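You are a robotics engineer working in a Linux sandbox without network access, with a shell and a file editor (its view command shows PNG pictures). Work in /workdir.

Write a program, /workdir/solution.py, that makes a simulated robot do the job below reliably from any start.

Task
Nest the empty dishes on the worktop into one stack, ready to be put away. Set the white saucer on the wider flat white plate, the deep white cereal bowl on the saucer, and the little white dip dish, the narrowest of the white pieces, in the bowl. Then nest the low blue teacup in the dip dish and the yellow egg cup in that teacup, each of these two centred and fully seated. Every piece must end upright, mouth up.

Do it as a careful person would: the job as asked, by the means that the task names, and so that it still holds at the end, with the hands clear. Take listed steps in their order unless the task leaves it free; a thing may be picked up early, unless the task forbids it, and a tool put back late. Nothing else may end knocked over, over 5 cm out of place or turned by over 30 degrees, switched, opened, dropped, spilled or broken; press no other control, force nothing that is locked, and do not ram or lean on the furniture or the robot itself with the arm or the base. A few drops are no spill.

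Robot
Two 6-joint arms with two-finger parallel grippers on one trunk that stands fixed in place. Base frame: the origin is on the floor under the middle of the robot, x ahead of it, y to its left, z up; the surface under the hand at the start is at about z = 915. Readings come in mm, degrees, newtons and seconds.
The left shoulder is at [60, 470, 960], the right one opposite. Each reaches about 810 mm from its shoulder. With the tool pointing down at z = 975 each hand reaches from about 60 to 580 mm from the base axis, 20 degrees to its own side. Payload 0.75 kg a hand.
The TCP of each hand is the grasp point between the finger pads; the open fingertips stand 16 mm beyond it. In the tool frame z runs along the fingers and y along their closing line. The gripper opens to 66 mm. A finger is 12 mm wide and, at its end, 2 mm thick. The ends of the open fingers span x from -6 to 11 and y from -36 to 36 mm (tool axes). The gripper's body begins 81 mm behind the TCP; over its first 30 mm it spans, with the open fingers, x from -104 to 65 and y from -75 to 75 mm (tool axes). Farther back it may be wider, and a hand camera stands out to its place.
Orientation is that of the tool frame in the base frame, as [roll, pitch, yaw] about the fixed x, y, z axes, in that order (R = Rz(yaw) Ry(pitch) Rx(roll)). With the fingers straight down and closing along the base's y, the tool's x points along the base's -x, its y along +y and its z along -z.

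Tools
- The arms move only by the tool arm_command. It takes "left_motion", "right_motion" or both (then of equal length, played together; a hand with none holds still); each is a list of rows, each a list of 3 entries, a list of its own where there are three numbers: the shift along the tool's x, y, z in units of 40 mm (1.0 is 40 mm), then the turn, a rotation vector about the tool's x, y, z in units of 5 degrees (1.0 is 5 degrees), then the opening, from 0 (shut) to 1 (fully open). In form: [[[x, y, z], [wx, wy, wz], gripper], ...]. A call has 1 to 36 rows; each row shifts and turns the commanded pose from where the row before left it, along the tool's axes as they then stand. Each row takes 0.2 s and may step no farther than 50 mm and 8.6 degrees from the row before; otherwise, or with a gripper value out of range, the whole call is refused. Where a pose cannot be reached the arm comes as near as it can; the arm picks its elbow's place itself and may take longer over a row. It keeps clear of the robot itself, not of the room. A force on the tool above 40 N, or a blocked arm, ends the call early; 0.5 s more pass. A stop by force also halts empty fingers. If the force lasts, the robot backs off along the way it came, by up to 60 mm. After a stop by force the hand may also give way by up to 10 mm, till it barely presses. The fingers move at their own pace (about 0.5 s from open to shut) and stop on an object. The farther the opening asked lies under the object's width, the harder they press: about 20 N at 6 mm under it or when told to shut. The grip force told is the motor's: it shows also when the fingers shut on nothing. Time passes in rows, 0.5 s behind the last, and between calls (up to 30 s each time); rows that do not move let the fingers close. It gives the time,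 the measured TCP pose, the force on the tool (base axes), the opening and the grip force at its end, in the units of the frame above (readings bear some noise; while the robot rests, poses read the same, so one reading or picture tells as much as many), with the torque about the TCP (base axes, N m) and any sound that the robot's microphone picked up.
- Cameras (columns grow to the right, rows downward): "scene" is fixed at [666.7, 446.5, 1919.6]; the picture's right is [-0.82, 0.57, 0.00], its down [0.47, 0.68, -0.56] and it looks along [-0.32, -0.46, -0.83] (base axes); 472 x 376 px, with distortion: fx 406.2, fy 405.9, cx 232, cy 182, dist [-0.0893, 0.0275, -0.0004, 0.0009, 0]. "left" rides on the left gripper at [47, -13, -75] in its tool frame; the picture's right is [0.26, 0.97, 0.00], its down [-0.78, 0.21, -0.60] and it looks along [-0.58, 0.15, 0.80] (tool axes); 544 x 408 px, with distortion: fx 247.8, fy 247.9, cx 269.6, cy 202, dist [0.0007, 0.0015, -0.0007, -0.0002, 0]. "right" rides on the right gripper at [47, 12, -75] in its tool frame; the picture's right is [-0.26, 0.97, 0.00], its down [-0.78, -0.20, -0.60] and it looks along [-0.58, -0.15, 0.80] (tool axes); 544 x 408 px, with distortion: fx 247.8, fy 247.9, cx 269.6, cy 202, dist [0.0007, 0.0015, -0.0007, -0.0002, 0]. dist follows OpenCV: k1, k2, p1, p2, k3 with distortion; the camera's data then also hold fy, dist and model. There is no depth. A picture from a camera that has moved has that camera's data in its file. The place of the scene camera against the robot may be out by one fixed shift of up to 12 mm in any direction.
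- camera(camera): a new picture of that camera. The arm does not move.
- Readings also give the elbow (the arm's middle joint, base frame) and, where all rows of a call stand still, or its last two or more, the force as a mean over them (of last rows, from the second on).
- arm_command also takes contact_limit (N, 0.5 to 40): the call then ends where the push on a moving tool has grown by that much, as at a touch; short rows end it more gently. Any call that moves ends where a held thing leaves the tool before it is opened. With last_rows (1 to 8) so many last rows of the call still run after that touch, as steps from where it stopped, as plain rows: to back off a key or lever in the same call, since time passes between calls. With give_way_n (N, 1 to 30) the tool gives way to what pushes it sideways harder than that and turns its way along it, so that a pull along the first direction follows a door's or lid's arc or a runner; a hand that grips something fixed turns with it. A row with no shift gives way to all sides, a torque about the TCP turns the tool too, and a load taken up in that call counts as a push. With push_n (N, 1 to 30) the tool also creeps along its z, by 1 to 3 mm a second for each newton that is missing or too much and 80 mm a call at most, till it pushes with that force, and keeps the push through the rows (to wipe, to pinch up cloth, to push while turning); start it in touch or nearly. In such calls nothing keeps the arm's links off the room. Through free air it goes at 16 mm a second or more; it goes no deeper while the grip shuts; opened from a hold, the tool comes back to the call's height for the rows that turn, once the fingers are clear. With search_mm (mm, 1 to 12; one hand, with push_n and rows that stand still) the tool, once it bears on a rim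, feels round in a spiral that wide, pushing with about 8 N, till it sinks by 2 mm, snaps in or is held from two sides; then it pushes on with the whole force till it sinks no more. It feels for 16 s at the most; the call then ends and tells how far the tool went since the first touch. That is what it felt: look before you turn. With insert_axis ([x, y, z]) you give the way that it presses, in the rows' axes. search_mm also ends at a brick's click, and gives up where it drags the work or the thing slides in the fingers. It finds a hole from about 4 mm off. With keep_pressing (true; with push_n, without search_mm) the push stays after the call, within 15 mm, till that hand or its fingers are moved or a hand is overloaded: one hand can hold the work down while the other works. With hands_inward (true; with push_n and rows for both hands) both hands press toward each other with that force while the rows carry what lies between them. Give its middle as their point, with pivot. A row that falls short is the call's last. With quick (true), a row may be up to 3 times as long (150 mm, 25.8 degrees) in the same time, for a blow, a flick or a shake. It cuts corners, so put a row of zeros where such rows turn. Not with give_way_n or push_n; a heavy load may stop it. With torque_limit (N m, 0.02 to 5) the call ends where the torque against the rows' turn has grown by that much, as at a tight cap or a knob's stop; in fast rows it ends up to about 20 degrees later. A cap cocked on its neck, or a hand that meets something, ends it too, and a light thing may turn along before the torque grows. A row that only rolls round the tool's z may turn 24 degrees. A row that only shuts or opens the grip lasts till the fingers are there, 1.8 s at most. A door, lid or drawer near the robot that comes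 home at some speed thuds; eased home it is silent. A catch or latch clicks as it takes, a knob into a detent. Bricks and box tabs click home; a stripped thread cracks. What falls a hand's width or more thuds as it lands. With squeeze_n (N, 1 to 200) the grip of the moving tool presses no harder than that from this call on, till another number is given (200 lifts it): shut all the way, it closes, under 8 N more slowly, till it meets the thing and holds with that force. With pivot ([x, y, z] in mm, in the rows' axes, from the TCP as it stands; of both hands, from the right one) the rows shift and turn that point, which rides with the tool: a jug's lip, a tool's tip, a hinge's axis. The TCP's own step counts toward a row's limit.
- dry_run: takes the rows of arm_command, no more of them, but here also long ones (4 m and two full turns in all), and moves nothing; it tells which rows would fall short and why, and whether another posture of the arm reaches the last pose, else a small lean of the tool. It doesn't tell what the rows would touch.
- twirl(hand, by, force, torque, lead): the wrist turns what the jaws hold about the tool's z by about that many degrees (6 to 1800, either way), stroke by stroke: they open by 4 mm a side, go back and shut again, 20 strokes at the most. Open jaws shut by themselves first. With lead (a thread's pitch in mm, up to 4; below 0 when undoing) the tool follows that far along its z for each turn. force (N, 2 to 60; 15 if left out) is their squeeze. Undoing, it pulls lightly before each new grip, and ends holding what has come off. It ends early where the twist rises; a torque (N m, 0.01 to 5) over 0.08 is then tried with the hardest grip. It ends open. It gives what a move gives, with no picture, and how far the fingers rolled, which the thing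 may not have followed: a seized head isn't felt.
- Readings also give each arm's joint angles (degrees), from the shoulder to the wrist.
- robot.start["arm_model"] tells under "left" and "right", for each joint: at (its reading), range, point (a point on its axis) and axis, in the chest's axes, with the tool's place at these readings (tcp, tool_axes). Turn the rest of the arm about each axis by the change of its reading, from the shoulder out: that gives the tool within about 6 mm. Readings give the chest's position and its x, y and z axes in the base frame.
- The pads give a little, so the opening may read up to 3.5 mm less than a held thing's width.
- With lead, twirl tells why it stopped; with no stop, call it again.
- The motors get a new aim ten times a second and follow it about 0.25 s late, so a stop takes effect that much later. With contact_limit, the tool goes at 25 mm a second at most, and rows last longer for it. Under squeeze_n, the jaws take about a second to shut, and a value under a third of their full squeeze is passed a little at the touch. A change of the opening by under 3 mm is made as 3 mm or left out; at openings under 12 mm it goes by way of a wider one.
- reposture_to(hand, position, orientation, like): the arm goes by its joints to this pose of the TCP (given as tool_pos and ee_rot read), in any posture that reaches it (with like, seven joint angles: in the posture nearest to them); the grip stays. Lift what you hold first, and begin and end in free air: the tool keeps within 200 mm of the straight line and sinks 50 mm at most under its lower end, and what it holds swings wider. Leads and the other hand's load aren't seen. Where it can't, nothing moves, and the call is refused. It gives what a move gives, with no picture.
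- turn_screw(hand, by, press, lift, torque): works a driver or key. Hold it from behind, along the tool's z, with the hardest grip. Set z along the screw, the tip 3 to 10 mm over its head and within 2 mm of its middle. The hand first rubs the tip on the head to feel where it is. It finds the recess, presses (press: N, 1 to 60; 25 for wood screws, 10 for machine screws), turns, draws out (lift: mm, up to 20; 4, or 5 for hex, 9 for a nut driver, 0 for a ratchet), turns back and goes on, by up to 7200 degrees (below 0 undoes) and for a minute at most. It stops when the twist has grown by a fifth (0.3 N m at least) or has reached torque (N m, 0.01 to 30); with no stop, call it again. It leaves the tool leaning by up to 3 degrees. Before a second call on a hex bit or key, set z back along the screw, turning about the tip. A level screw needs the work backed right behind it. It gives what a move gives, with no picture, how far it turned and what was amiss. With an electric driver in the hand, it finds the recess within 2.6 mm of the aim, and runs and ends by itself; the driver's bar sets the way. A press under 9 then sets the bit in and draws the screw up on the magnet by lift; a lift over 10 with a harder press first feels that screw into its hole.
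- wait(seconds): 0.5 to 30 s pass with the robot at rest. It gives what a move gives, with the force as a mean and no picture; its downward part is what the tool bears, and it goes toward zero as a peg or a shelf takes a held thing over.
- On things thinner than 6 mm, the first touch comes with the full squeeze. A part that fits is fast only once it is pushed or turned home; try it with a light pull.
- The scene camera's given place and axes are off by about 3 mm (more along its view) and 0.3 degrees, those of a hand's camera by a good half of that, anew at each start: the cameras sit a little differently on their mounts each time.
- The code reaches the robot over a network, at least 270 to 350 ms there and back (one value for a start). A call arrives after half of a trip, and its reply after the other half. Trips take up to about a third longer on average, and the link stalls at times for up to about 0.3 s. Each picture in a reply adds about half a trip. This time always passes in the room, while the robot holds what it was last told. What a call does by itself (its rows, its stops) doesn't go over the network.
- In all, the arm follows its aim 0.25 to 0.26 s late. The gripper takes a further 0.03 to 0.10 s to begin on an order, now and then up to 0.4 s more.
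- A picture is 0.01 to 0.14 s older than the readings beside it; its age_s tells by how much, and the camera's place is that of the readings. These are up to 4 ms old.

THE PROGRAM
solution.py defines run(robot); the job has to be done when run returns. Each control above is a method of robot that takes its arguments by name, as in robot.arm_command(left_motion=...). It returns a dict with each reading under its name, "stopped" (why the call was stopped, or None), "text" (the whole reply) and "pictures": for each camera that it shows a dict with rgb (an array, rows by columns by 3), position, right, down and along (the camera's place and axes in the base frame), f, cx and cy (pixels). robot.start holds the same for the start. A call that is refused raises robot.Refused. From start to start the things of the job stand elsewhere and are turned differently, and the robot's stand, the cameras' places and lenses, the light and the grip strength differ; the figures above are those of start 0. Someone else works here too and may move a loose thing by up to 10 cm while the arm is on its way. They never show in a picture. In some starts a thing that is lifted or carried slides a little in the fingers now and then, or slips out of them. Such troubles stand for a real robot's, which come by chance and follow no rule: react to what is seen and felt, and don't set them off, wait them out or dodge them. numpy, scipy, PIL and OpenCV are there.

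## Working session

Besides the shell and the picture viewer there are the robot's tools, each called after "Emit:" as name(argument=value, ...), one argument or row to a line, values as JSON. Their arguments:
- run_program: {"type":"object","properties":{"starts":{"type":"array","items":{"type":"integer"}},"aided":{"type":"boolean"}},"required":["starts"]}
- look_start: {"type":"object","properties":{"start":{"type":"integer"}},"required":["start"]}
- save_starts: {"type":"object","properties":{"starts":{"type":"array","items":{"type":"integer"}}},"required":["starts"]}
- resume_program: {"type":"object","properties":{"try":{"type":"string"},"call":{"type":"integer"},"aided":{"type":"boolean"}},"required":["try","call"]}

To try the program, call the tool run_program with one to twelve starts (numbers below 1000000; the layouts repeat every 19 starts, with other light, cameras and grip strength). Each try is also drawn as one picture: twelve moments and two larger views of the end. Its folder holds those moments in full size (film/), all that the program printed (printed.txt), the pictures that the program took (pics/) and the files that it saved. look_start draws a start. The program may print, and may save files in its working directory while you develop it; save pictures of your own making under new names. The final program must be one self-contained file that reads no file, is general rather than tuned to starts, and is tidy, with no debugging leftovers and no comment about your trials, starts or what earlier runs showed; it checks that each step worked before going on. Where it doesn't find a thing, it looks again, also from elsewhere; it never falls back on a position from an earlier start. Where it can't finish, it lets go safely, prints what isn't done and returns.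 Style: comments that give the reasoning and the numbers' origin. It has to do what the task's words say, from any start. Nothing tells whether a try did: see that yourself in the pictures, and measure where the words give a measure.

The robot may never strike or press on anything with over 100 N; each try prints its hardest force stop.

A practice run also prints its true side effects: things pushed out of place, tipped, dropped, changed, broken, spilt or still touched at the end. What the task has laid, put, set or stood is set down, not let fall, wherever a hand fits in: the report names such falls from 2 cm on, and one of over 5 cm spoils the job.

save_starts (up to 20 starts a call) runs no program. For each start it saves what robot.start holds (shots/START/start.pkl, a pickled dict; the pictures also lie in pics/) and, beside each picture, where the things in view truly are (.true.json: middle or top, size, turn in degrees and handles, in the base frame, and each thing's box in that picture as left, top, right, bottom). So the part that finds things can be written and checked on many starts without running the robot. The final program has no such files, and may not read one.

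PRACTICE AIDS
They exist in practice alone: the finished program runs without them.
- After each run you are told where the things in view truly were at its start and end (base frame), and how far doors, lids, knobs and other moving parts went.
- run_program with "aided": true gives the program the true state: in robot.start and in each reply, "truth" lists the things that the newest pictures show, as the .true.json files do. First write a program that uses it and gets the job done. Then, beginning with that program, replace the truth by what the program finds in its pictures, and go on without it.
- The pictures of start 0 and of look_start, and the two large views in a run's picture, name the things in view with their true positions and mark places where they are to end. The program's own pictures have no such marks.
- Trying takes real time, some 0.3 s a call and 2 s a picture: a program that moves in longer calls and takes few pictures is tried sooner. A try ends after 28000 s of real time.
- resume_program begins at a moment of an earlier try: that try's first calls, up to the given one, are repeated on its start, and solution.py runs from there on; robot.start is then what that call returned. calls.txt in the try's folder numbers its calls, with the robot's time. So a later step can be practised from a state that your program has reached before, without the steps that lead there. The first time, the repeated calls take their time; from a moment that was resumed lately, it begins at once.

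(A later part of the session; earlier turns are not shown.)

```bash
cd /workdir; cat src/c_arm.py src/d_plan.py
```

```text
# ---------------------------------------------------------------- the arms

UPPER_ARM, FOREARM, HAND = 305.9, 300.0, 200.0  # between the axes in arm_model
CRANK = 11.31    # the upper arm leans this far forward when the shoulder reads zero
LONGEST = 603.0  # from shoulder to wrist, with the elbow still bent by 11 degrees
FULL_OPENING = 66.0
TIPS = np.array([0, 0, 16.0])                            # the fingertips in the tool frame
FLANGE = np.array([[0, 0, 1], [0, 1, 0], [-1, 0, 0.0]])  # tool axes when all wrist joints read zero
DOWNWARD = np.diag([-1.0, 1, -1])                        # tool axes with the fingers straight down
# The joints' ranges in arm_model, less a margin, and short of the stretched elbow and the straight
# wrist, where the arm loses a freedom.  Work is planned well inside, to leave room for corrections.
END_STOPS = np.array([[-170, -100, 20, -170, 8, -170], [170, 67, 175, 170, 124, 170]])
PLANNED = np.array([[-140, -90, 37, -140, 18, -158], [140, 62, 168, 140, 120, 158]])
# A joint moves only once its command leads it by about this much, and gravity adds to the lead.
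# Both are taken from commands against readings, the friction a quarter short so as not to overshoot.
FRICTION = np.array([0.1, 0.75, 0.45, 0.1, 0.2, 0.1])
SAG = np.array([[-1, -3, -2.5, -2, -2, -2], [1, 1, 1.5, 2, 2, 2]])
# Spheres (x, y, z, radius) in the tool frame.  A finger, as measured in the other hand's pictures,
# with y from its inner face; then from the given spans the rail, the camera, the motor and the wrist.
FINGER = np.array([(0, 1, 13, 3), (0, 4, 0, 7), (7, 9, -20, 9), (-7, 9, -20, 9), (13, 13, -45, 13), (-13, 13, -45, 13)])
BODY = np.array([(0, y, -96, 17) for y in (-60, -30, 0, 30, 60)]
                + [(48, 0, -85, 18), (-45, 0, -115, 25), (-78, 0, -112, 28), (0, 0, -135, 35), (0, 0, -195, 42)])


def strain(postures):
    """How awkward postures are: zero when easy, infinite outside the planned ranges."""
    margins = np.minimum(postures - PLANNED[0], PLANNED[1] - postures) / [20, 15, 20, 40, 20, 30]
    return np.where((margins < 0).any(-1), np.inf, (np.maximum(1 - margins, 0) ** 2).sum(-1))


def subdivided(postures, step):
    """The way through these postures, with no joint turning by more than a step at a time."""
    parts = [np.linspace(a, b, int(abs(b - a).max() / step) + 2)[1:] for a, b in zip(postures, postures[1:])]
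    return np.vstack([postures[0], *parts])


def carried(poses, spheres):
    """Spheres of the tool frame, in the base frame at each of these poses."""
    centres = spheres[:, :3] @ poses[..., :3, :3].swapaxes(-1, -2) + poses[..., None, :3, 3]
    return np.concatenate([centres, np.broadcast_to(spheres[:, 3:], (*centres.shape[:-1], 1))], -1)


def apart(spheres, others):
    """The least distance of each set of spheres from these others."""
    return (length(spheres[..., None, :3] - others[:, :3]) - spheres[..., 3:] - others[:, 3]).min((-1, -2))


class Arm:
    """One arm.  Its methods deal in true postures and poses, as far as the hand's camera has shown them."""

    def __init__(self, robot, side):
        self.robot, self.side, self.reply = robot, side, robot.start
        self.shoulder = np.add(robot.start["chest position"], robot.start["arm_model"][side]["point"][1])
        self.rest = self.joints(frame(DOWNWARD, self.shoulder + [190, 0, 215]))  # high over the top's edge
        self.mount = inv(self.reading) @ View(robot.start["pictures"][side]).pose
        self.offsets = np.zeros(6)  # of the true joint angles from their readings
        self.doubt = np.diag([1.5, 1.5, 1.5, 2.5, 1.5, 2.5]) ** 2  # gives the told 2 to 6 degrees at the hand
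        self.command = None         # the posture that the next row starts from, where that is known
        self.play = np.zeros(6)     # the part of each joint's lead that friction takes
        self.opening = FULL_OPENING
        self.load = None            # the held dish, in the tool frame

    @property
    def reading(self):
        R = Rotation.from_euler("xyz", self.reply[self.side + "_ee_rot"], degrees=True).as_matrix()
        return frame(R, self.reply[self.side + "_tool_pos"])

    @property
    def posture(self):
        return self.joints(self.reading) + self.offsets

    @property
    def pose(self):
        return self.tool(self.posture)

    @property
    def width(self):
        return self.reply[self.side + "_grip_width"]

    def chain(self, postures):
        """Where elbow and wrist are in these postures, and the tool's poses."""
        q = np.moveaxis(postures, -1, 0)
        R = about(UP, q[0])
        elbow = self.shoulder + R @ about(Y_AXIS, q[1] + CRANK) @ UP * UPPER_ARM
        R = R @ about(Y_AXIS, q[1] + q[2] - 90)
        wrist = elbow + R @ X_AXIS * FOREARM
        R = R @ about(X_AXIS, q[3]) @ about(Y_AXIS, q[4]) @ about(X_AXIS, q[5]) @ FLANGE
        return elbow, wrist, frame(R, wrist + R @ UP * HAND)

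    def tool(self, postures):
        return self.chain(postures)[2]

    def joints(self, poses):
        """The elbow-up postures that put the tool at these poses, or stretch the arm toward them."""
        way = poses[..., :3, 3] - HAND * poses[..., :3, 2] - self.shoulder
        span = np.clip(length(way), 60, LONGEST)
        at_shoulder, at_elbow = np.degrees(np.arccos([
            (UPPER_ARM ** 2 + span ** 2 - FOREARM ** 2) / (2 * UPPER_ARM * span),
            (UPPER_ARM ** 2 + FOREARM ** 2 - span ** 2) / (2 * UPPER_ARM * FOREARM)]))
        yaw = heading(way)
        shoulder = np.degrees(np.arccos(unit(way)[..., 2])) - at_shoulder - CRANK
        elbow = 180 - at_elbow + CRANK
        W = about(Y_AXIS, 90 - shoulder - elbow) @ about(UP, -yaw) @ poses[..., :3, :3] @ FLANGE.T
        wrist = (np.arctan2(W[..., 1, 0], -W[..., 2, 0]), np.arccos(np.clip(W[..., 0, 0], -1, 1)),
                 np.arctan2(W[..., 0, 1], W[..., 0, 2]))
        return np.stack([yaw, shoulder, elbow, *np.degrees(wrist)], -1)

    def nudged(self, postures, shifts):
        """The postures that shift the tool like this, as far as the joints allow."""
        change = wrap(self.joints(shifted(self.tool(postures), shifts)) - postures)
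        return np.clip(postures + change, *(END_STOPS + [[2], [-2]]))

    def spheres(self, postures, opening=FULL_OPENING, load=None):
        """The load, the fingers, the gripper's body and the arm in these postures, as spheres."""
        elbow, wrist, poses = self.chain(postures)
        finger = FINGER + [0, opening / 2, 0, 0]
        hand = np.vstack([*([load.skin()] if load else []), finger, finger * [1, -1, 1, 1], BODY])
        links = np.stack([(self.shoulder + elbow) / 2, *np.linspace(elbow, wrist, 5)[:-1]], -2)
        return np.concatenate([carried(poses, hand), np.insert(links, 3, 45, -1)], -2)

    def send(self, commands=()):
        """Command these postures, a row or more to each; with none, only the fingers move."""
        if self.command is None:  # rows are steps, so the pose that they start from has to be pinned
            self.command, self.play = self.joints(self.reading), np.zeros(6)
            self.robot.reposture_to(hand=self.side, position=self.reply[self.side + "_tool_pos"],
                                    orientation=self.reply[self.side + "_ee_rot"],
                                    like=self.reply[self.side + "_joint angles"])
        postures = subdivided([self.command, *(commands if len(commands) else [self.command])], 4)
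        poses = self.tool(postures)
        rows = []
        for step in inv(poses[:-1]) @ poses[1:]:
            shift, twist = step[:3, 3], turn_vector(step)
            count = int(max(length(shift) / 45, length(twist) / 8)) + 1
            for i in range(count):
                rows.append([(shift @ turn(twist * i / count) / count / 40).tolist(), (twist / count / 5).tolist(),
                             self.opening / FULL_OPENING])
        self.command = None
        for first in range(0, len(rows), 36):
            self.reply = self.robot.arm_command(**{self.side + "_motion": rows[first:first + 36]})
            short = [key for key in self.reply if key.startswith(self.side + " hand")]
            if self.reply["stopped"] or short:
                raise Setback(self.reply["stopped"] or short[0])
        self.command = postures[-1]

    def follow(self, postures):
        """Pass through these postures, leading each joint by what gravity and friction take from it.

        The lead is bounded, so a hand that is held up presses only lightly.
        """
        if self.command is None:
            self.send()
        sag = np.clip(self.command - self.joints(self.reading) - self.play, *SAG)
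        commands = []
        for before, q in zip([self.posture, *postures], postures):
            self.play = np.clip(self.play + 6 * (q - before), -FRICTION, FRICTION)
            commands.append(np.clip(q - self.offsets + sag + self.play, *END_STOPS))
        self.send(commands)

    def open_to(self, opening, steps=1):
        for between in np.linspace(self.opening, opening, steps + 1)[1:]:
            self.opening = float(between)
            self.send()

    def reach(self, goal, within=1.0, tries=5, step=8):
        """Go straight to a pose, adding again and again what the soft joints leave; returns what is left."""
        for tried in range(tries + 1):
            pose = self.pose
            way, twist = goal[:3, 3] - pose[:3, 3], turn_vector(goal @ inv(pose))
            if max(length(way), length(twist)) < within or tried == tries:
                return length(way)
            shares = np.linspace(0, 1, int(max(length(way) / step, length(twist) / 3)) + 2)[1:, None]
            postures = self.joints(frame(turn(twist * shares) @ pose[:3, :3], pose[:3, 3] + way * shares))
            self.follow(self.posture + wrap(postures - self.posture))

    def picture(self, doubt, scale=1.0):
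        """A new picture, placed where the camera is believed to be."""
        self.reply = self.robot.camera(camera=self.side)
        view = View(self.reply["pictures"][self.side], scale)
        view.pose, view.pivot, view.doubt = self.pose @ self.mount, self.pose[:3, 3], doubt
        return view

    def learn(self, view, spot):
        """Revise the joints' offsets by a picture that has been fitted to a dish at this spot.

        This is a step of a Kalman filter.  Height and tilt against the worktop are taken as seen.  Across
        it the dish is known only roughly; returns the shift that takes it to where this hand finds it.
        """
        def miss(posture):
            M = self.tool(posture) @ self.mount @ inv(view.pose)
            return np.r_[apply(M, spot) - spot, swing(UP, M[:3, 2])[:2]]

        posture = self.posture
        now = miss(posture)
        J = np.array([miss(posture + nudge) - now for nudge in np.eye(6)]).T
        self.doubt = self.doubt + np.eye(6) * 0.4 ** 2  # what changes with posture and load
        noise = doubt_of(8 if length(now[:2]) < 35 else 1000, 0.1, 0.02)
        gain = self.doubt @ J.T @ inv(J @ self.doubt @ J.T + noise)
        self.offsets, self.doubt = self.offsets - gain @ now, self.doubt - gain @ J @ self.doubt
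        return miss(self.posture)[:3] * FLAT


# ---------------------------------------------------------------- planning

HEADROOM = 30              # kept on every way: the joints sag by up to 1 cm, and the readings err by as much
STANDOFF = 45              # the fingers come and go from this far out, which is clear of every rim
OVERVIEW = 110             # from this far back the hand's camera has the whole of a dish between the fingers
CLUTTER_TOP = TABLE + 285  # over the tallest things at the back, kettle and bottles
MIDDLE, HALF_DEPTH, HALF_WIDTH = np.array([520, 80, TABLE]), 340, 780  # the part of the top within reach
BEARINGS = np.arange(0, 360, 15)


def lack(room, wanted):
    """The cost of having less room than is wanted."""
    return (np.maximum(wanted - room, 0) / 12) ** 2


def height(spheres):
    return (spheres[..., 2] - spheres[..., 3]).min(-1) - TABLE


@dataclass(frozen=True)
class Hold:
    """A way for an arm to hold a dish; being round, the dish offers it at any bearing of its rim."""
    arm: Arm
    shape: Shape
    pitch: float
    side: int

    def on(self, dish, bearing, standoff=0):
        """The tool's pose on the dish, or this far out along the fingers' way."""
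        grip = self.shape.grip
        outward, _, along_wall = about(Y_AXIS, grip.lean).T
        y, z = self.side * outward, -along_wall
        R = np.c_[np.cross(y, z), y, z] @ about(Y_AXIS, self.pitch)
        # Pitched fingers turn about the TCP, which keeps what touches the wall evenly about the bearing.
        place = [grip.tips[0], 0, grip.tips[1]] + along_wall * (R @ TIPS @ z)
        place += about(Y_AXIS, grip.slope) @ UP * standoff
        return dish.pose @ frame(about(UP, bearing), np.zeros(3)) @ frame(R, place)

    def facing(self, dish, bearing, distance):
        """The pose on the dish, drawn back along the fingers so that the camera has it in view."""
        return self.on(dish, bearing) @ frame(np.eye(3), [10, 0, -distance])

    @property
    def load(self):
        """The dish as it is expected to hang, in the tool frame."""
        dish = Dish(self.shape, np.zeros(3))
        pose = self.on(dish, 0)
        return dish.moved(inv(pose) @ turned_about(apply(pose, TIPS), Y_AXIS * -self.shape.grip.sag))


@dataclass(frozen=True)
class Move:
    """The plan for carrying a dish: where its foot passes, at which bearing it is held there, and where it ends."""
    cost: float
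    hold: Hold
    feet: np.ndarray
    bearings: np.ndarray
    spot: np.ndarray  # on the bare worktop; None for the stack

    @property
    def postures(self):
        return self.hold.arm.joints(shifted(self.hold.on(Dish(self.hold.shape, np.zeros(3)), self.bearings), self.feet))


class Worktop:
    """What is known to stand where, and the room that this leaves."""

    def __init__(self, arms):
        self.arms = arms
        self.loose = {}   # the dishes that are not yet part of the stack, by shape
        self.stack = []   # plate first
        self.places = []  # each dish that a hand has seen, wherever it stood
        self.handle = 0   # the bearing of the teacup's handle

    @property
    def seat(self):
        """Where the next dish's foot is to stand."""
        return self.stack[-1].foot * FLAT + UP * (TABLE + sum(d.shape.floor for d in self.stack))

    def seated(self, doubt):
        """The stack with each dish standing upright on the floor of the last, under where its rim was seen."""
        levels = TABLE + np.cumsum([0] + [d.shape.floor for d in self.stack])
        return [Dish(d.shape, d.top * FLAT + UP * z, doubt=ON_TABLE if d.shape is PLATE else doubt)
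                for d, z in zip(self.stack, levels)]

    def fault(self, index):
        """How badly a dish of the stack sits, as a share of what is allowed: off centre, too high or tilted."""
        dish, under = self.stack[index], self.stack[index - 1]
        x, y, z = apply(inv(under.pose), dish.middle)
        high = z - dish.shape.height / 2 - under.shape.floor
        return max(np.hypot(x, y) / dish.shape.leeway, high / 4, dish.tilt / 6)

    def on_stack(self, dish):
        return bool(self.stack) and length((dish.foot - self.stack[0].foot)[:2]) < PLATE.radius + dish.shape.wall[0][0]

    def group(self, shape):
        """The dish as last seen, after those that it stands on or in."""
        if shape is PLATE:
            return self.seated(IN_STACK) or [Dish(PLATE, MIDDLE)]
        dish = self.loose.get(shape, Dish(shape, MIDDLE))
        return [*self.seated(NUDGED), dish] if dish.spread > 2 else [dish]

    def record(self, group, sure=True):
        """Note where a group of dishes has been seen."""
        self.places += group[:1] * sure
        if group[0].shape is PLATE:
            count = max(len(self.stack), 1)
            self.stack, group = group[:count], group[count:]
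        self.loose.update({dish.shape: dish for dish in group})

    def has_room_for(self, group):
        """Whether that is on the top, and no other dish is known to stand there, which would then be what was seen."""
        dish, shapes = group[0], [d.shape for d in group]
        return (abs(dish.foot - MIDDLE)[:2] < [HALF_DEPTH, HALF_WIDTH]).all() and all(
            length((other.foot - dish.foot)[:2]) > 0.6 * (other.shape.radius + dish.shape.radius)
            for other in (*self.stack, *self.loose.values()) if other.shape not in shapes)

    def cylinders(self, ignored):
        """Tops and radii of upright cylinders round the dishes and the arms' bases."""
        cylinders = [(d.top, d.shape.extent) for d in (*self.stack, *self.loose.values()) if d.shape not in ignored]
        return [np.array(c) for c in zip(*cylinders, *((arm.shoulder + UP * 30, 80) for arm in self.arms))]

    def gap(self, spheres, ignored=()):
        tops, radii = self.cylinders(ignored)
        out, over = length(spheres[..., None, :2] - tops[:, :2]) - radii, spheres[..., None, 2] - tops[:, 2]
        distance = np.where((out > 0) & (over > 0), np.hypot(out, over), np.maximum(out, over))
        return (distance - spheres[..., 3:]).min((-1, -2))

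    def overhang(self, spheres):
        """How far the spheres reach back among the tub, rack and other things that are not modelled.

        Sure to be free is only the front of the top and a wedge that opens from each dish toward the robot.
        """
        x, y, z, radius = np.moveaxis(spheres, -1, 0)
        free = np.full(x.shape, 380.0)
        for dish in self.places:
            aside = np.maximum(abs(y - dish.foot[1]) - max(dish.shape.radius, 45), 0)
            free = np.maximum(free, dish.foot[0] + max(dish.shape.radius + 12, 55) - 1.5 * aside)
        return np.where(z - radius < CLUTTER_TOP, x + radius - free, -100).max(-1)

    def trouble(self, arm, poses, opening=FULL_OPENING, ignored=()):
        """The cost of poses: strain, and being near dishes, the clutter or, with the gripper's body, the worktop."""
        postures = arm.joints(poses)
        cost = strain(postures)
        spheres = arm.spheres(postures[cost < np.inf], opening)
        cost[cost < np.inf] += (lack(self.gap(spheres, ignored), HEADROOM) + lack(-self.overhang(spheres), 10)
                                + 2 * lack(height(spheres[:, 2 * len(FINGER):]), HEADROOM))
        return cost

    def route(self, hold, dish, spot):
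        """The easiest move with this hold, or None.

        The dish goes level, low and straight, and is turned about its own axis on the way as the joints
        need it: the cheapest chain of bearings is found by dynamic programming.
        """
        arm, shape, opening = hold.arm, hold.shape, hold.shape.grip.approach
        goal, origin = Dish(shape, self.seat if spot is None else spot), Dish(shape, np.zeros(3))
        ends = []
        for end in (dish, goal):
            ignored = [shape] + [d.shape for d in self.stack if self.on_stack(end)]
            poses = np.array([hold.on(end, BEARINGS, standoff) for standoff in (0, STANDOFF)])
            # Short reaches sag least, and a wrist near its middle is ready for the next turn.
            postures = arm.joints(poses[0])
            ends.append(self.trouble(arm, poses, opening, ignored).max(0)
                        + (length(arm.chain(postures)[1] - arm.shoulder) / 700) ** 4 + (postures[:, 5] / 200) ** 2)
            if ends[-1].min() == np.inf:
                return None
        ends[0] += np.minimum(self.trouble(arm, hold.facing(dish, BEARINGS, OVERVIEW), ignored=[shape]), 20) / 2
        if shape.handle:  # the fingers keep away from it
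            ends[0][abs(wrap(BEARINGS - self.handle)) < 50] = np.inf
        feet = np.linspace(dish.foot, goal.foot, 13)
        tops, radii = self.cylinders([shape])
        ramps = tops[:, 2] - np.maximum(length(feet[:, None, :2] - tops[:, :2]) - radii - shape.extent - HEADROOM, 0)
        feet[:, 2] = np.maximum(ramps.max(1), TABLE) + HEADROOM - hold.load.moved(hold.on(origin, 0)).lowest
        table = self.trouble(arm, shifted(hold.on(origin, BEARINGS), feet[:, None]), 0, [shape])
        table[1:-1] *= 0.1
        cost, choices = ends[0] + table[0] / 2, []
        for row in table[1:]:
            options = np.array([np.roll(cost, step) + 0.04 * abs(step) for step in (-1, 0, 1)])
            choices.append(options.argmin(0) - 1)
            cost = options.min(0) + row
        cost += ends[1]
        chain = [cost.argmin()]
        for steps in reversed(choices):
            chain.insert(0, (chain[0] - steps[chain[0]]) % len(BEARINGS))
        # The camera is off the fingers' plane, and sees more of a leaning wall from its inner side.
        extra = (hold.pitch / 36) ** 2 + (hold.side * arm.mount[1, 3] > 0) * shape.grip.lean / 30
        return Move(cost.min() + extra, hold, feet, BEARINGS[chain], spot) if cost.min() < np.inf else None

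    def plan(self, dish, spot=None):
        """The easiest move that takes the dish to the stack or a spot, or None."""
        most = dish.shape.grip.pitch[spot is not None and not self.on_stack(dish)]
        pitches = {0, most, -most, *range(12, most, 12), *range(-12, -most, -12)}
        moves = [self.route(Hold(arm, dish.shape, pitch, side), dish, spot)
                 for arm, pitch, side in product(self.arms, pitches, (1, -1))]
        return min(filter(None, moves), key=lambda move: move.cost, default=None)

    def relay(self, dish, view):
        """The move to a bare spot from which the dish is easy to bring to the stack, or None."""
        def stretch(ends, limit):
            return min(sum(max((length(end - arm.shoulder) - 420) / (limit - 420), 0) ** 3 for end in ends)
                       for arm in self.arms)

        spots = []
        for spot in MIDDLE + grid(220, 600, 30):
            skin = Dish(dish.shape, spot).skin()
            if self.gap(skin) > HEADROOM and self.overhang(skin) < 0 and view.bare(spot, dish.shape.extent + 25):
                spots.append(spot)
        # A first rating by distance alone: a slanting hand reaches about 740 mm, a steep one 620.
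        spots.sort(key=lambda spot: stretch((dish.foot, spot), 740) + stretch((spot, self.seat), 620)
                   + length(spot - dish.foot) / 2000)
        pairs = [(self.plan(dish, spot), self.plan(Dish(dish.shape, spot))) for spot in spots[:20:2]]
        return min(filter(all, pairs), key=lambda pair: pair[0].cost + pair[1].cost, default=[None])[0]

    def vantage(self, arm, dishes, distance, earlier=()):
        """Cost and posture for looking at dishes from about this far, and from another side than earlier views."""
        other, = (a for a in self.arms if a is not arm)
        obstacle = other.spheres(other.posture if other.load else other.rest, other.opening)
        target = np.mean([d.top for d in dishes[-2:]], axis=0)
        yaw, pitch, stretch = np.array(list(product(range(-90, 91, 15), range(-10, 31, 10), (1, 1.2, 1.45, 1.8)))).T
        R = about(UP, heading(target - arm.shoulder) + yaw) @ about(Y_AXIS, -pitch) @ DOWNWARD
        rays = R @ arm.mount[:3, :3] @ unit(np.array([0.02, -0.08, 1]))  # these pass between the open fingers
        eyes = target - distance * stretch[:, None] * rays
        poses = frame(R, eyes - R @ arm.mount[:3, 3])
        postures = arm.joints(poses)
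        spheres = arm.spheres(postures)
        cost = self.trouble(arm, poses) + (yaw / 90) ** 2 + (pitch / 30) ** 2 + 4 * (stretch - 1)
        cost += lack(height(spheres), 90) + lack(apart(spheres, obstacle), 80)
        for view in earlier:
            cost += lack(np.degrees(np.arccos(np.clip(rays @ unit(target - view.eye), -1, 1))), 40)
        # The other hand should hide little of the rim, there and lower down.
        rims = np.vstack([circle(dishes[-1].shape.radius, 0, 12) + top for top in (dishes[-1].top, target)])
        lines, centres = unit(rims - eyes[:, None]), obstacle[:, :3] - eyes[:, None]
        misses = length(np.cross(lines[:, :, None], centres[:, None])) - obstacle[:, 3]
        cost += 6 * (misses.min(2) < 5).mean(1)
        for i in np.argsort(cost)[:np.isfinite(cost).sum()]:
            way = subdivided([arm.posture, postures[i], arm.rest], 4)
            if not other.load or apart(arm.spheres(way), obstacle).min() > 45:
                return cost[i], postures[i]
        return np.inf, None

    def clear_way(self, arm, postures):
        """The way through these postures, drawn back from the clutter and raised over the dishes as far as needed."""
        def body(way):
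            return arm.spheres(way, arm.opening, arm.load)

        def ramped(needs):
            # Each need holds for 2 cm to either side and then eases off at 45 degrees.
            return (needs - np.maximum(abs(marks[:, None] - marks) - 20, 0)).max(1).clip(0)

        way = subdivided([arm.posture, *postures], 2.5 if arm.load else 3.5)
        marks = np.r_[0, np.cumsum(length(np.diff(body(way)[..., :3], axis=0)).mean(1))]
        pulls = np.minimum(ramped(self.overhang(body(way))), 1.5 * np.minimum(marks, marks[-1] - marks))
        way = arm.nudged(way, np.outer(-pulls, X_AXIS))
        rises = np.arange(0, 151, 6)
        spheres = body(arm.nudged(way[:, None], np.outer(rises, UP)))
        clear = np.minimum(np.minimum(self.gap(spheres), height(spheres)), HEADROOM - 4)
        way = arm.nudged(way, np.outer(ramped(rises[clear.argmax(1)]), UP))
        return [*way, postures[-1]]
```

```bash
cd /workdir; cat src/e_job.py; cat dev/block_dev.py dev/tplan.py dev/load.py dev/build.sh
```

```text
# ---------------------------------------------------------------- the job

# How far a hand's camera may be from where it is thought to be, against the dishes that it sees.
AFTER_TRAVEL = doubt_of(30, 6, 2.5)
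AFTER_STEP = doubt_of(3, 2.5, 1)
UNMOVED = doubt_of(0.5, 0.3, 0.1)


def moved_to(dishes, spot):
    return [d.stepped((spot - dishes[0].foot) * FLAT) for d in dishes]


class Job:
    def __init__(self, robot):
        self.robot = robot
        self.arms = [Arm(robot, side) for side in ("left", "right")]
        self.top = Worktop(self.arms)
        self.move = None             # the move in progress
        self.placings = Counter()    # how often each shape has been set on the stack

    # ------------------------------------------------------------ moving

    def travel(self, arm, postures):
        """Take a hand and its load through these postures; an idle arm gets out of the way first."""
        self.park(other for other in self.arms if other is not arm)
        arm.follow(self.top.clear_way(arm, postures))

    def park(self, arms):
        for arm in arms:
            if not arm.load and abs(arm.posture - arm.rest).max() > 8:
                arm.follow(self.top.clear_way(arm, [arm.rest]))

    # ------------------------------------------------------------ finding

    def look(self, arm, dishes, halves, earlier=(), doubt=AFTER_TRAVEL, scale=1.0, least=0.7):
        """Find dishes that stand together in a new hand picture, searching ever wider; None if they are not in it."""
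        view = arm.picture(doubt, scale)
        for half in halves:
            found = locate(view, dishes, half)
            if earlier:
                found = Sighting([*earlier, *found.views], found.dishes).fitted(4)
            if found.sure(least) and self.top.has_room_for(found.shifted((view.eye - found.views[-1].eye) * FLAT).dishes):
                return found.shifted(arm.learn(found.views[-1], found.dishes[0].foot))
        return None

    def examine(self, dishes, arms, distance, earlier=(), halves=(40, 140), tries=1):
        """Go and look at dishes where they are thought to be, with the handiest of these arms."""
        tried = list(earlier)
        for _ in range(tries):
            _, posture, arm = min(((*self.top.vantage(a, dishes, distance, tried), a) for a in arms), key=lambda v: v[0])
            if posture is None:
                break
            self.travel(arm, [posture])
            found = self.look(arm, dishes, halves, earlier)
            if found:
                return found
            tried.append(View(arm.reply["pictures"][arm.side]))
            distance *= 1.15
        return None

    def scene(self):
        self.park(self.arms)
        return View(self.robot.camera(camera="scene")["pictures"]["scene"])

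    def guesses(self, view, dishes):
        """Where on the whole top the scene camera may show these dishes, likeliest first."""
        dishes = moved_to(dishes, MIDDLE)
        fits = [Sighting([view.shifted(-shift)], dishes).fitted(3)
                for shift in view.search(dishes, HALF_DEPTH, HALF_WIDTH, count=6)]
        fits.sort(key=lambda fit: -sum(d.match * np.sqrt(d.seen) for d in fit.dishes))
        return list(filter(self.top.has_room_for, (f.shifted((view.eye - f.views[0].eye) * FLAT).dishes for f in fits)))

    def search(self, dishes):
        """Find dishes afresh: by the scene camera's guesses, then by going over the top with the hands."""
        for guess in self.guesses(self.scene(), dishes)[:3]:
            found = self.examine(guess, self.arms, 300)
            if found:
                return found
        for spot in sorted(MIDDLE + grid(100, 750, 240) - [40, 0, 0], key=lambda spot: spot[1]):
            found = self.examine(moved_to(dishes, spot), self.arms, 400, halves=(260,))
            if found:
                return found
        raise Lost(f"the {dishes[-1].shape.name} is nowhere to be seen")

    def note(self, found):
        self.top.record(found.dishes)
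        if found.dishes[-1].shape.handle:
            self.top.handle = found.views[-1].handle_bearing(found.dishes[-1])

    def find(self, shape, distance=250):
        """Look closely for a dish where it was last seen, also from other sides; failing that, everywhere."""
        group = self.top.group(shape)
        self.note(self.examine(group, self.arms, distance, tries=3) or self.search(group))

    def inspect(self, shape, first=None):
        """Measure a dish in the stack from two sides, since one view cannot tell too high from too near."""
        group = self.top.group(shape)
        found = first or self.examine(group, self.arms, 280, tries=3)
        found = found and self.examine(found.dishes, self.arms, 230, found.views, tries=3)
        if found:
            self.note(found)
        return found

    def survey(self):
        """Find all the dishes before anything is carried among them."""
        view = self.scene()
        # The cups go first: their colour makes them sure, and the dip dish has the teacup's rim.
        for shape in (TEACUP, EGG_CUP, PLATE, BOWL, SAUCER, DIP_DISH):
            for guess in self.guesses(view, [Dish(shape, MIDDLE)])[:1]:
                self.top.record(guess, sure=False)
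        for shape in sorted(ORDER, key=lambda shape: -self.top.group(shape)[0].foot[1]):
            self.find(shape, 280)

    # ------------------------------------------------------------ handling

    def pick(self, move):
        """Pinch the dish, guided by the hand's own camera, and lift it."""
        hold, bearing, top = move.hold, move.bearings[0], self.top
        arm, shape = hold.arm, hold.shape
        dish = top.loose[shape]
        self.travel(arm, [arm.joints(hold.facing(dish, bearing, OVERVIEW))])
        found = self.look(arm, self.firm(shape), (25,))
        if found:
            top.record(found.dishes)
            arm.reach(hold.facing(found.dishes[-1], bearing, STANDOFF), within=4, tries=2)
            found = self.look(arm, self.firm(shape), (6,), doubt=AFTER_STEP, scale=0.6, least=0.55)
        if not found:
            raise Setback(f"the {shape.name} is not where it was")
        top.record(found.dishes)
        dish = found.dishes[-1]
        arm.opening = shape.grip.approach
        arm.reach(hold.on(dish, bearing, 34), within=2)
        arm.reach(hold.on(dish, bearing, 8), within=2, tries=1)
        if arm.reach(hold.on(dish, bearing), within=1.2, tries=4) > 4:
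            raise Setback(f"the fingers do not get down on the {shape.name}")
        arm.open_to(0)
        if arm.width < (35 if shape is EGG_CUP else 0.5):
            raise Setback(f"the fingers have missed the {shape.name}")
        arm.load = hold.load
        del top.loose[shape]
        arm.reach(shifted(arm.pose, UP * (move.feet[0, 2] - dish.foot[2])), within=6, tries=2, step=5)

    def firm(self, shape):
        return [replace(d, doubt=IN_STACK) if d.spread > 2 else d for d in self.top.group(shape)]

    def poised(self, hold, bearing, seat, height=0):
        """The tool pose that has the load, as it sits in the fingers, this high over its seat."""
        def levelled(pose, part=np.eye(3)):
            return turned_about(apply(pose, TIPS), part @ swing(hold.arm.load.moved(pose).axis, UP)) @ pose

        pose = hold.on(Dish(hold.shape, seat), bearing)
        outward = about(UP, bearing) @ X_AXIS
        # A dish that hangs is levelled only sideways, since the fingers have no room to lean any further.
        pose = levelled(pose, np.outer(outward, outward)) if hold.shape.grip.sag else levelled(pose)
        # The saucer turns level about the fingertips as it is set down; the others tip down when let go.
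        ending = hold.arm.load.moved(levelled(pose) if hold.shape is SAUCER else pose)
        lowest = hold.arm.load.moved(pose).lowest if height else ending.lowest
        return shifted(pose, seat + UP * height - [*ending.foot[:2], lowest])

    def let_go(self, hold, bearing):
        """Open the fingers and draw them out along the dish's wall."""
        arm, dish = hold.arm, Dish(hold.shape, MIDDLE)
        arm.load = None
        arm.open_to(max(hold.shape.grip.release, arm.opening), 2)
        way_out = (hold.on(dish, bearing, STANDOFF) - hold.on(dish, bearing))[:3, 3]
        arm.reach(shifted(arm.pose, way_out), within=10, tries=2, step=5)
        arm.opening = FULL_OPENING

    def stand(self, hold, bearing, spot):
        """Set the load down on a spot by the readings alone, 2 mm low so that it does not fall."""
        hold.arm.reach(self.poised(hold, bearing, spot, 10), within=2, tries=3)
        hold.arm.reach(self.poised(hold, bearing, spot - 2 * UP), within=2, tries=1, step=3)
        self.top.loose[hold.shape] = Dish(hold.shape, spot)
        self.let_go(hold, bearing)

    def adopt(self, arm, found):
        """Take over the load's tilt as the watching hand saw it; returns by how much the two hands differ."""
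        self.top.record(found.dishes[:-1])
        pose, seen = arm.pose, found.dishes[-1]
        load = arm.load.moved(pose)
        load = load.moved(turned_about(apply(pose, TIPS), swing(load.axis, seen.axis)))
        arm.load = load.moved(inv(pose))
        return load.top - seen.top

    def nest(self, hold, bearing):
        """Lower the load into the stack, step by step under the other hand's eye; returns its last sighting."""
        arm, shape, top = hold.arm, hold.shape, self.top
        watcher, = (other for other in self.arms if other is not arm)
        load = replace(arm.load.moved(arm.pose), doubt=CARRIED)
        found = self.examine([*top.seated(IN_STACK), load], [watcher], 320, halves=(40,), tries=3)
        if not found:
            raise Setback(f"the {shape.name} does not show over the stack")
        # A second side settles the distance, which one picture gives only by the dish's size.
        dishes = [*found.dishes[:-1], replace(found.dishes[-1], doubt=ASKEW)]
        found = self.examine(dishes, [watcher], 320, found.views, (25,), tries=2)
        if not found:
            raise Setback(f"the {shape.name} does not show from a second side")
        offset, vantage = self.adopt(arm, found), found.views[-1]

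        def watch(dishes):
            view = watcher.picture(UNMOVED)
            view.pose, view.pivot = vantage.pose, vantage.pivot
            return locate(view, dishes, 0)

        rim = max(d.top[2] for d in top.stack) - top.seat[2]
        for level in sorted({rim + 8, min(rim + 8, 28), 6}, reverse=True):
            for _ in range(3):
                arm.reach(self.poised(hold, bearing, top.seat + offset, level), within=1.2, tries=3, step=6)
                load = arm.load.moved(arm.pose).stepped(-offset)
                # Along the line of sight the readings are trusted more than the picture.
                ray = np.r_[unit(load.top - vantage.eye), 0, 0]
                found = watch([*top.seated(IN_STACK), replace(load, doubt=doubt_of(3, 3, 2) - 8.5 * np.outer(ray, ray))])
                if found.sure():
                    offset = self.adopt(arm, found)
                elif level > rim:
                    raise Setback(f"the {shape.name} no longer shows over the stack")
                if length((self.poised(hold, bearing, top.seat + offset, level) - arm.pose)[:2, 3]) < 1.8:
                    break
        arm.reach(self.poised(hold, bearing, top.seat + offset), within=2, tries=1 + (shape is SAUCER), step=3)
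        top.loose[shape] = Dish(shape, top.seat, doubt=ASKEW)
        self.let_go(hold, bearing)
        found = watch(top.group(shape))
        return found if found.sure() else None

    def carry(self, shape, aside=False):
        """Take a loose dish to the stack, or else to a bare spot on the way there."""
        top = self.top
        move = None if aside else top.plan(top.loose[shape])
        move = self.move = move or top.relay(top.loose[shape], self.scene())
        if not move:
            raise Lost(f"no arm can bring the {shape.name} to the stack")
        self.pick(move)
        self.travel(move.hold.arm, move.postures)
        if move.spot is None:
            first = self.nest(move.hold, move.bearings[-1])
            self.placings[shape] += 1
            if not self.inspect(shape, first):
                raise Setback(f"the {shape.name} does not show in the stack")
            top.stack.append(top.loose.pop(shape))
        else:
            self.stand(move.hold, move.bearings[-1], move.spot)
            self.find(shape)
        self.move = None

    def step(self):
        """Do what comes next: take up again what does not sit, else add the next dish.  False when all is done."""
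        top = self.top
        # A dish gets more leeway once others stand in it, or when it has been set down twice.
        faulty = [i for i in range(1, len(top.stack))
                  if top.fault(i) > (1 if i == len(top.stack) - 1 and self.placings[ORDER[i]] < 2 else 1.7)]
        if faulty:
            print(f"The {ORDER[faulty[0]].name} does not sit well.")
            if self.placings[ORDER[faulty[0]]] > 2:
                raise Lost("it does not sit")
            dish = top.stack.pop()
            top.loose[dish.shape] = dish
            self.carry(dish.shape, aside=faulty[0] < len(top.stack))
        elif len(top.stack) < len(ORDER):
            self.carry(ORDER[len(top.stack)])
        else:
            return False
        return True

    def recover(self, setback):
        move, top = self.move, self.top
        hold = move.hold
        arm, shape = hold.arm, hold.shape
        if arm.load and "left the tool" in str(setback):
            top.loose[shape] = Dish(shape, arm.load.moved(arm.pose).foot * FLAT + UP * TABLE)
            arm.load = None
        if arm.load:
            raise Lost("holding")
        self.let_go(hold, move.bearings[0])
        self.find(shape)

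    def work(self):
        self.survey()
        setbacks = 0
        while True:
            try:
                if not self.step():
                    break
            except Setback as setback:
                print("Trying again:", setback)
                setbacks += 1
                if setbacks > 5:
                    raise Lost("too many")
                self.recover(setback)
        self.park(self.arms)


def run(robot):
    Job(robot).work()


# ======== development only
import pickle,sys,time,traceback
NAME={'plate':'side plate','bowl':'cereal bowl'}
np.set_printoptions(precision=1,suppress=True,linewidth=200)
def true_mid(t,sh):
    c=np.array(t['centre'],float)
    if t['name']=='teacup':
        a=np.radians(t['yaw']); c[:2]-=13*np.array([np.cos(a),np.sin(a)])
    return c
def box_mid(d):
    rings=((d.shape.ring,(22,0)) if d.shape is EGG_CUP else ())+d.shape.wall
    p=apply(d.pose,np.vstack([circle(r,z) for r,z in rings])); return (p.min(0)+p.max(0))/2
class Spy:
    def __init__(s,robot): s.r=robot; s.Refused=robot.Refused; s.start=robot.start; s.truth={}; s.n=0; s.log=[]; s.last=robot.start; s.take(robot.start); s.f=open('trace.txt','w')
    def take(s,rep):
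        for t in rep.get('truth',[]) or []: s.truth[t['name']]=t
    def p(s,*a): print(*a,file=s.f,flush=True)
    def __getattr__(s,name):
        def call(**k):
            rep=getattr(s.r,name)(**k); s.n+=1; s.take(rep)
            if 'left_tool_pos' in rep: s.last=rep
            odd=[l for l in rep.get('text','').split('\n') if not l.startswith(('left_','right_','chest','clock','left joints','right joints','truth')) and 'pics/' not in l and l.strip()]
            if odd and name!='camera': s.p('   !!',s.n,' | '.join(odd)[:260])
            return rep
        return call
    def t(s,sh): return s.truth.get(NAME.get(sh.name,sh.name))
    def ts(s,sh):
        t=s.t(sh); return f"{true_mid(t,sh)}t{t.get('tilt')}" if t else '?'
def pack(d): return dict(name=d.shape.name,foot=d.foot,axis=d.axis,doubt=d.doubt,match=d.match,seen=d.seen)
def packv(v): return dict(n=v.picture.get('n'),pose=v.pose,pivot=v.pivot,doubt=v.doubt,scale=v.scale)
SPY=[]; PICS={}; JL=[]
def show(found,tag,given=None,half=None):
    R=SPY[0]; view=found.views[-1]; D=found.dishes; d=D[-1]
    im=view.picture['rgb'][:,:,::-1].copy()
    for x in D:
        for u in (view.project(view.edges(x,D,6*view.scale)[0])+.5)/view.scale-.5: cv2.circle(im,tuple(np.rint(u).astype(int).tolist()),1,(0,0,255) if x is d else (0,160,0),-1)
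    cv2.imwrite(f'fit{R.n:03d}_{d.shape.name[:3]}.jpg',im)
    R.log.append(dict(n=R.n,tag=tag,views=[packv(v) for v in found.views],found=[pack(x) for x in D],truth=dict(R.truth),half=half,given=given and (packv(given[0]),[pack(x) for x in given[1]])))
    s=f"  {R.n} {tag} {d.shape.name[:3]} "+' '.join(f'{x.match:.2f}/{x.seen:.1f}' for x in D)+f" t{d.tilt:.1f}"
    if len(D)==1:
        off=(given[0].eye-view.eye)*FLAT if given else 0
        s+=f" est{(box_mid(d)+off)[:2]} true{R.ts(d.shape)}"
    else:
        rel=box_mid(d)-box_mid(D[-2]); s+=f" rel{rel}"
        if R.t(d.shape) and R.t(D[-2].shape): s+=f" err{rel-true_mid(R.t(d.shape),d.shape)+true_mid(R.t(D[-2].shape),D[-2].shape)} T{R.t(d.shape).get('tilt')}"
    R.p(s)
_locate=locate
def locate(view,dishes,half):
    found=_locate(view,dishes,half); f=sys._getframe(1)
    show(found,f.f_code.co_name[:5] if f.f_code.co_name!='look' else f.f_back.f_code.co_name[:4],(view,dishes),half); return found
_fitted=Sighting.fitted
def fitted(self,widest=5):
    found=_fitted(self,widest)
    if len(self.views)>1: show(found,'BOTH')
    return found
Sighting.fitted=fitted
_picture=Arm.picture
def picture(self,*a,**k):
    v=_picture(self,*a,**k); v.picture['n']=SPY[0].n; PICS[SPY[0].n]=v.picture; return v
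Arm.picture=picture
def state(job):
    R=SPY[0]; return ' '.join(f'{sh.name[:3]}{R.ts(sh)}' for sh in ORDER[max(len(job.top.stack)-2,0):len(job.top.stack)+1])
JOB=[]
_open=Arm.open_to
def open_to(self,opening,steps=1):
    R=SPY[0]
    if opening: R.p('  ',R.n,'seat w',self.width,state(JOB[0]))
    _open(self,opening,steps); R.p('  ',R.n,'open' if opening else 'shut','w',self.width,state(JOB[0]) if opening else R.ts(JOB[0].move.hold.shape))
Arm.open_to=open_to
_let_go=Job.let_go
def let_go(self,*a): _let_go(self,*a); SPY[0].p('  ',SPY[0].n,'out',state(self))
Job.let_go=let_go
_pick=Job.pick
def pick(self,m):
    SPY[0].p('PLAN',SPY[0].n,m.hold.shape.name,m.hold.arm.side,'pitch',m.hold.pitch,'side',m.hold.side,'bearings',m.bearings[0],m.bearings[-1],'cost %.1f'%m.cost,m.spot,'handle',self.top.handle)
    _pick(self,m); SPY[0].p('  ',SPY[0].n,'lifted w',m.hold.arm.width,SPY[0].ts(m.hold.shape))
Job.pick=pick
_step=Job.step
def step(self):
    SPY[0].p('STACK',' '.join(f'{self.top.fault(i):.2f}' for i in range(1,len(self.top.stack))),'|',' '.join(SPY[0].ts(d.shape) for d in self.top.stack)); return _step(self)
Job.step=step
_follow=Arm.follow
def follow(self,postures):
    q0=self.posture; p0=self.play.copy()
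    _follow(self,postures)
    JL.append(dict(n=self.robot.n,side=self.side,cmd=self.command,q=self.joints(self.reading),goal=postures[-1]-self.offsets,q0=q0-self.offsets,play0=p0,play=self.play.copy(),load=self.load.shape.name if self.load else None,rows=len(postures),dp=(self.tool(postures[-1])-self.pose)[:3,3],offsets=self.offsets,fn=sys._getframe(1).f_code.co_name))
Arm.follow=follow
_init=Job.__init__
def init(self,robot): _init(self,robot); JOB.append(self)
Job.__init__=init
_run=run
def run(robot):
    R=Spy(robot); SPY.append(R); t0=time.time()
    import builtins
    globals()['print']=lambda *a,**k:(builtins.print(*a,**k), None if 'file' in k else builtins.print('##',R.n,*a,file=R.f,flush=True))
    try: _run(R)
    except Exception as e:
        R.p(traceback.format_exc()[-900:]); builtins.print('ENDED',repr(e))
    finally:
        R.p('calls',R.n,'real',round(time.time()-t0),'cpu',round(time.process_time()))
        for p in PICS.values(): p['rgb']=cv2.imencode('.png',p['rgb'])[1]
        pickle.dump((R.log,PICS),open('log.pkl','wb')); pickle.dump(JL,open('joints.pkl','wb'))
from load import *
for s in map(int,sys.argv[1:]) if len(sys.argv)>1 else range(19):
    r=start(s); job=Job(r); top=job.top; th=layout(s); t0=time.time()
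    for sh,n in zip(ORDER,N):
        top.record([Dish(sh,np.r_[axis_of(th[n])[:2],TABLE])])
    top.handle=th['teacup']['yaw']; view=View(r.start['pictures']['scene']); line=f'{s:2d}'
    for sh in ORDER[1:]:
        m=top.plan(top.loose[sh])
        if not m:
            m=top.relay(top.loose[sh],view)
            if not m: line+=' NONE'; break
            line+=f' ({m.hold.arm.side[0]}{m.hold.pitch} {m.cost:.1f})'; top.record([Dish(sh,m.spot)]); m=top.plan(top.loose[sh])
        arm=m.hold.arm; q=m.postures; arm.reply=dict(arm.reply); P=arm.tool(q[-1])
        arm.reply[arm.side+'_tool_pos']=P[:3,3]; arm.reply[arm.side+'_ee_rot']=Rotation.from_matrix(P[:3,:3]).as_euler('xyz',degrees=True)
        arm.load=m.hold.load; arm.opening=0; top.loose.pop(sh)
        w,=[a for a in job.arms if a is not arm]; P=w.tool(w.rest); w.reply=dict(w.reply); w.opening=66
        w.reply[w.side+'_tool_pos']=P[:3,3]; w.reply[w.side+'_ee_rot']=Rotation.from_matrix(P[:3,:3]).as_euler('xyz',degrees=True)
        D=[*top.stack,arm.load.moved(arm.pose)]
        c1,p1=top.vantage(w,D,320); v=copy(view); v.pose=w.tool(p1)@w.mount; c2,p2=top.vantage(w,D,320,[v]); e2=(w.tool(p2)@w.mount)[:3,3]
        T=D[-1].top; ang=length(swing(unit(v.eye-T),unit(e2-T)))
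        line+=f' |{arm.side[0]}{m.hold.pitch} {m.bearings[0]}>{m.bearings[-1]} {m.cost:.1f} w{c1:.0f},{c2:.0f} {ang:.0f}'
        arm.load=None; top.stack.append(Dish(sh,top.seat))
    print(line,f'{time.time()-t0:.0f}s')
import sys,pickle,time; sys.path.insert(0,'/workdir/dev')
exec(''.join(open(f'/workdir/src/{n}.py').read() for n in ('a_model','b_vision','c_arm','d_plan','e_job')))
from layout import layout,N,axis_of
from mont import mont
np.set_printoptions(precision=1,suppress=True,linewidth=200)
class R: pass
def start(s):
    r=R(); r.start=pickle.load(open(f'/workdir/shots/{s}/start.pkl','rb')); return r
#!/bin/bash
# build.sh [devblock...]
cd /workdir
cat src/a_model.py src/b_vision.py src/c_arm.py src/d_plan.py src/e_job.py "$@" > solution.py
python3 -m py_compile solution.py && wc -l solution.py
```

```bash
cd /workdir; python3 dev/layout.py; ls runs; cat dev/layout.py
```

```text
 0 | 312,-138 L 658 R 417| 435, 256 L 432 R 817| 364,-496 L1013 R 305| 497,-333 L 914 R 458| 497,  75 L 589 R 698| 666,-251 L 942 R 644 gap 74
 1 | 321,  39 L 504 R 572| 345, 379 L 299 R 896| 409,-341 L 883 R 372| 490,-172 L 773 R 523| 497, 339 L 456 R 920| 664, -84 L 820 R 717 gap 39
 2 | 408, -22 L 603 R 567| 315, 353 L 281 R 862| 386,-251 L 791 R 393| 577,-387 L1001 R 524| 439, 167 L 485 R 742| 674,-140 L 866 R 697 gap 49
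 3 | 470,  11 L 615 R 632| 472, 218 L 483 R 802| 401,-270 L 815 R 395| 598,-242 L 892 R 584| 595, 374 L 544 R 999| 727,-163 L 920 R 734 gap 32
 4 | 449,  23 L 593 R 628| 402, 337 L 367 R 876| 402,-330 L 870 R 370| 669,-256 L 948 R 646| 584, 288 L 555 R 922| 695,-107 L 858 R 731 gap 70
 5 | 304, 105 L 439 R 625| 286, 313 L 275 R 815| 363,-138 L 679 R 449| 564, -50 L 724 R 656| 497, 214 L 506 R 811| 661,-106 L 832 R 703 gap 34
 6 | 407,  -8 L 591 R 578| 338, 231 L 367 R 754| 377,-322 L 853 R 350| 541,-315 L 921 R 505| 502, 276 L 483 R 867| 685, -81 L 833 R 736 gap 47
 7 | 416,-102 L 674 R 512| 489, 351 L 445 R 926| 391,-316 L 853 R 365| 560,-372 L 979 R 510| 555, 194 L 567 R 828| 687,-178 L 902 R 692 gap 40
 8 | 480, -80 L 692 R 573| 381, 340 L 346 R 871| 373,-407 L 931 R 319| 624,-369 L1011 R 573| 584, 123 L 628 R 791| 541,-224 L 844 R 540 gap 31
 9 | 480,-180 L 774 R 510| 326, 157 L 411 R 681| 400,-392 L 927 R 349| 604,-377 L1007 R 552| 570,   8 L 688 R 699| 771,-242 L1006 R 747 gap 52
10 | 358, -91 L 635 R 482| 297, 235 L 334 R 744| 339,-372 L 887 R 296| 524,-287 L 888 R 499| 474, 166 L 514 R 759| 652,-301 L 972 R 616 gap 61
11 | 420, -58 L 639 R 547| 321, 223 L 359 R 741| 324,-408 L 917 R 271| 576,-309 L 934 R 541| 506, 281 L 484 R 873| 614,-157 L 837 R 636 gap 76
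12 | 530,-130 L 762 R 580| 530, 224 L 530 R 838| 401,-328 L 868 R 369| 654,-334 L1000 R 609| 592,  49 L 678 R 743| 730,-209 L 954 R 719 gap 46
13 | 352,  55 L 507 R 601| 273, 283 L 283 R 783| 346,-208 L 736 R 388| 547,-148 L 787 R 584| 510, 260 L 496 R 858| 537,  47 L 638 R 703 gap 60
14 | 379, -50 L 610 R 527| 358, 306 L 340 R 831| 365,-399 L 921 R 313| 546,-321 L 928 R 508| 530, 176 L 554 R 799| 685,-157 L 885 R 699 gap 80
15 | 365,  49 L 520 R 602| 327, 396 L 277 R 906| 358,-320 L 844 R 334| 556,-112 L 765 R 612| 513, 285 L 489 R 880| 672, -54 L 806 R 740 gap 62
16 | 378,  28 L 545 R 591| 396, 325 L 366 R 863| 349,-231 L 758 R 375| 546,-284 L 897 R 520| 590, 185 L 601 R 842| 720,-155 L 909 R 731 gap 86
17 | 463, 114 L 538 R 710| 345, 342 L 312 R 861| 368,-183 L 722 R 421| 549, -81 L 737 R 625| 539, 285 L 513 R 893| 670, -63 L 810 R 733 gap 44
18 | 373, 362 L 331 R 889| 287, 715 L 334 R1207| 306,  68 L 471 R 592| 531,  85 L 608 R 728| 510, 640 L 482 R1198| 634, 278 L 605 R 943 gap 108
002_start0
003_start0
004_start0
005_start21
005_start23
005_start26
005_start28
005_start31
005_start34
005_start36
005_start37
006_start0
007_start18
008_start18
009_start0
010_start0
011_start10
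011_start13
011_start18
012_start18
import json,numpy as np,sys,pickle
sys.path.insert(0,'/workdir/dev')
from vis0 import axis_of,RIM
N=['side plate','saucer','cereal bowl','dip dish','teacup','egg cup']
def layout(s):
    th={t['name']:t for t in json.load(open(f'/workdir/shots/{s}/pics/000_scene.true.json'))['things']}
    return th
if __name__=='__main__':
  for s in range(19):
    th=layout(s); S=pickle.load(open(f'shots/{s}/start.pkl','rb'))
    line=f'{s:2d} '
    P=[axis_of(th[n]) for n in N]
    for n,p in zip(N,P):
        d=[np.hypot(p[0]-60,p[1]-y) for y in (470,-470)]
        line+=f'| {p[0]:.0f},{p[1]:4.0f} L{d[0]:4.0f} R{d[1]:4.0f}'
    g=min(np.linalg.norm(P[i]-P[j])-RIM[N[i]][0]-RIM[N[j]][0] for i in range(6) for j in range(i))
    print(line,f'gap {g:.0f}')
```

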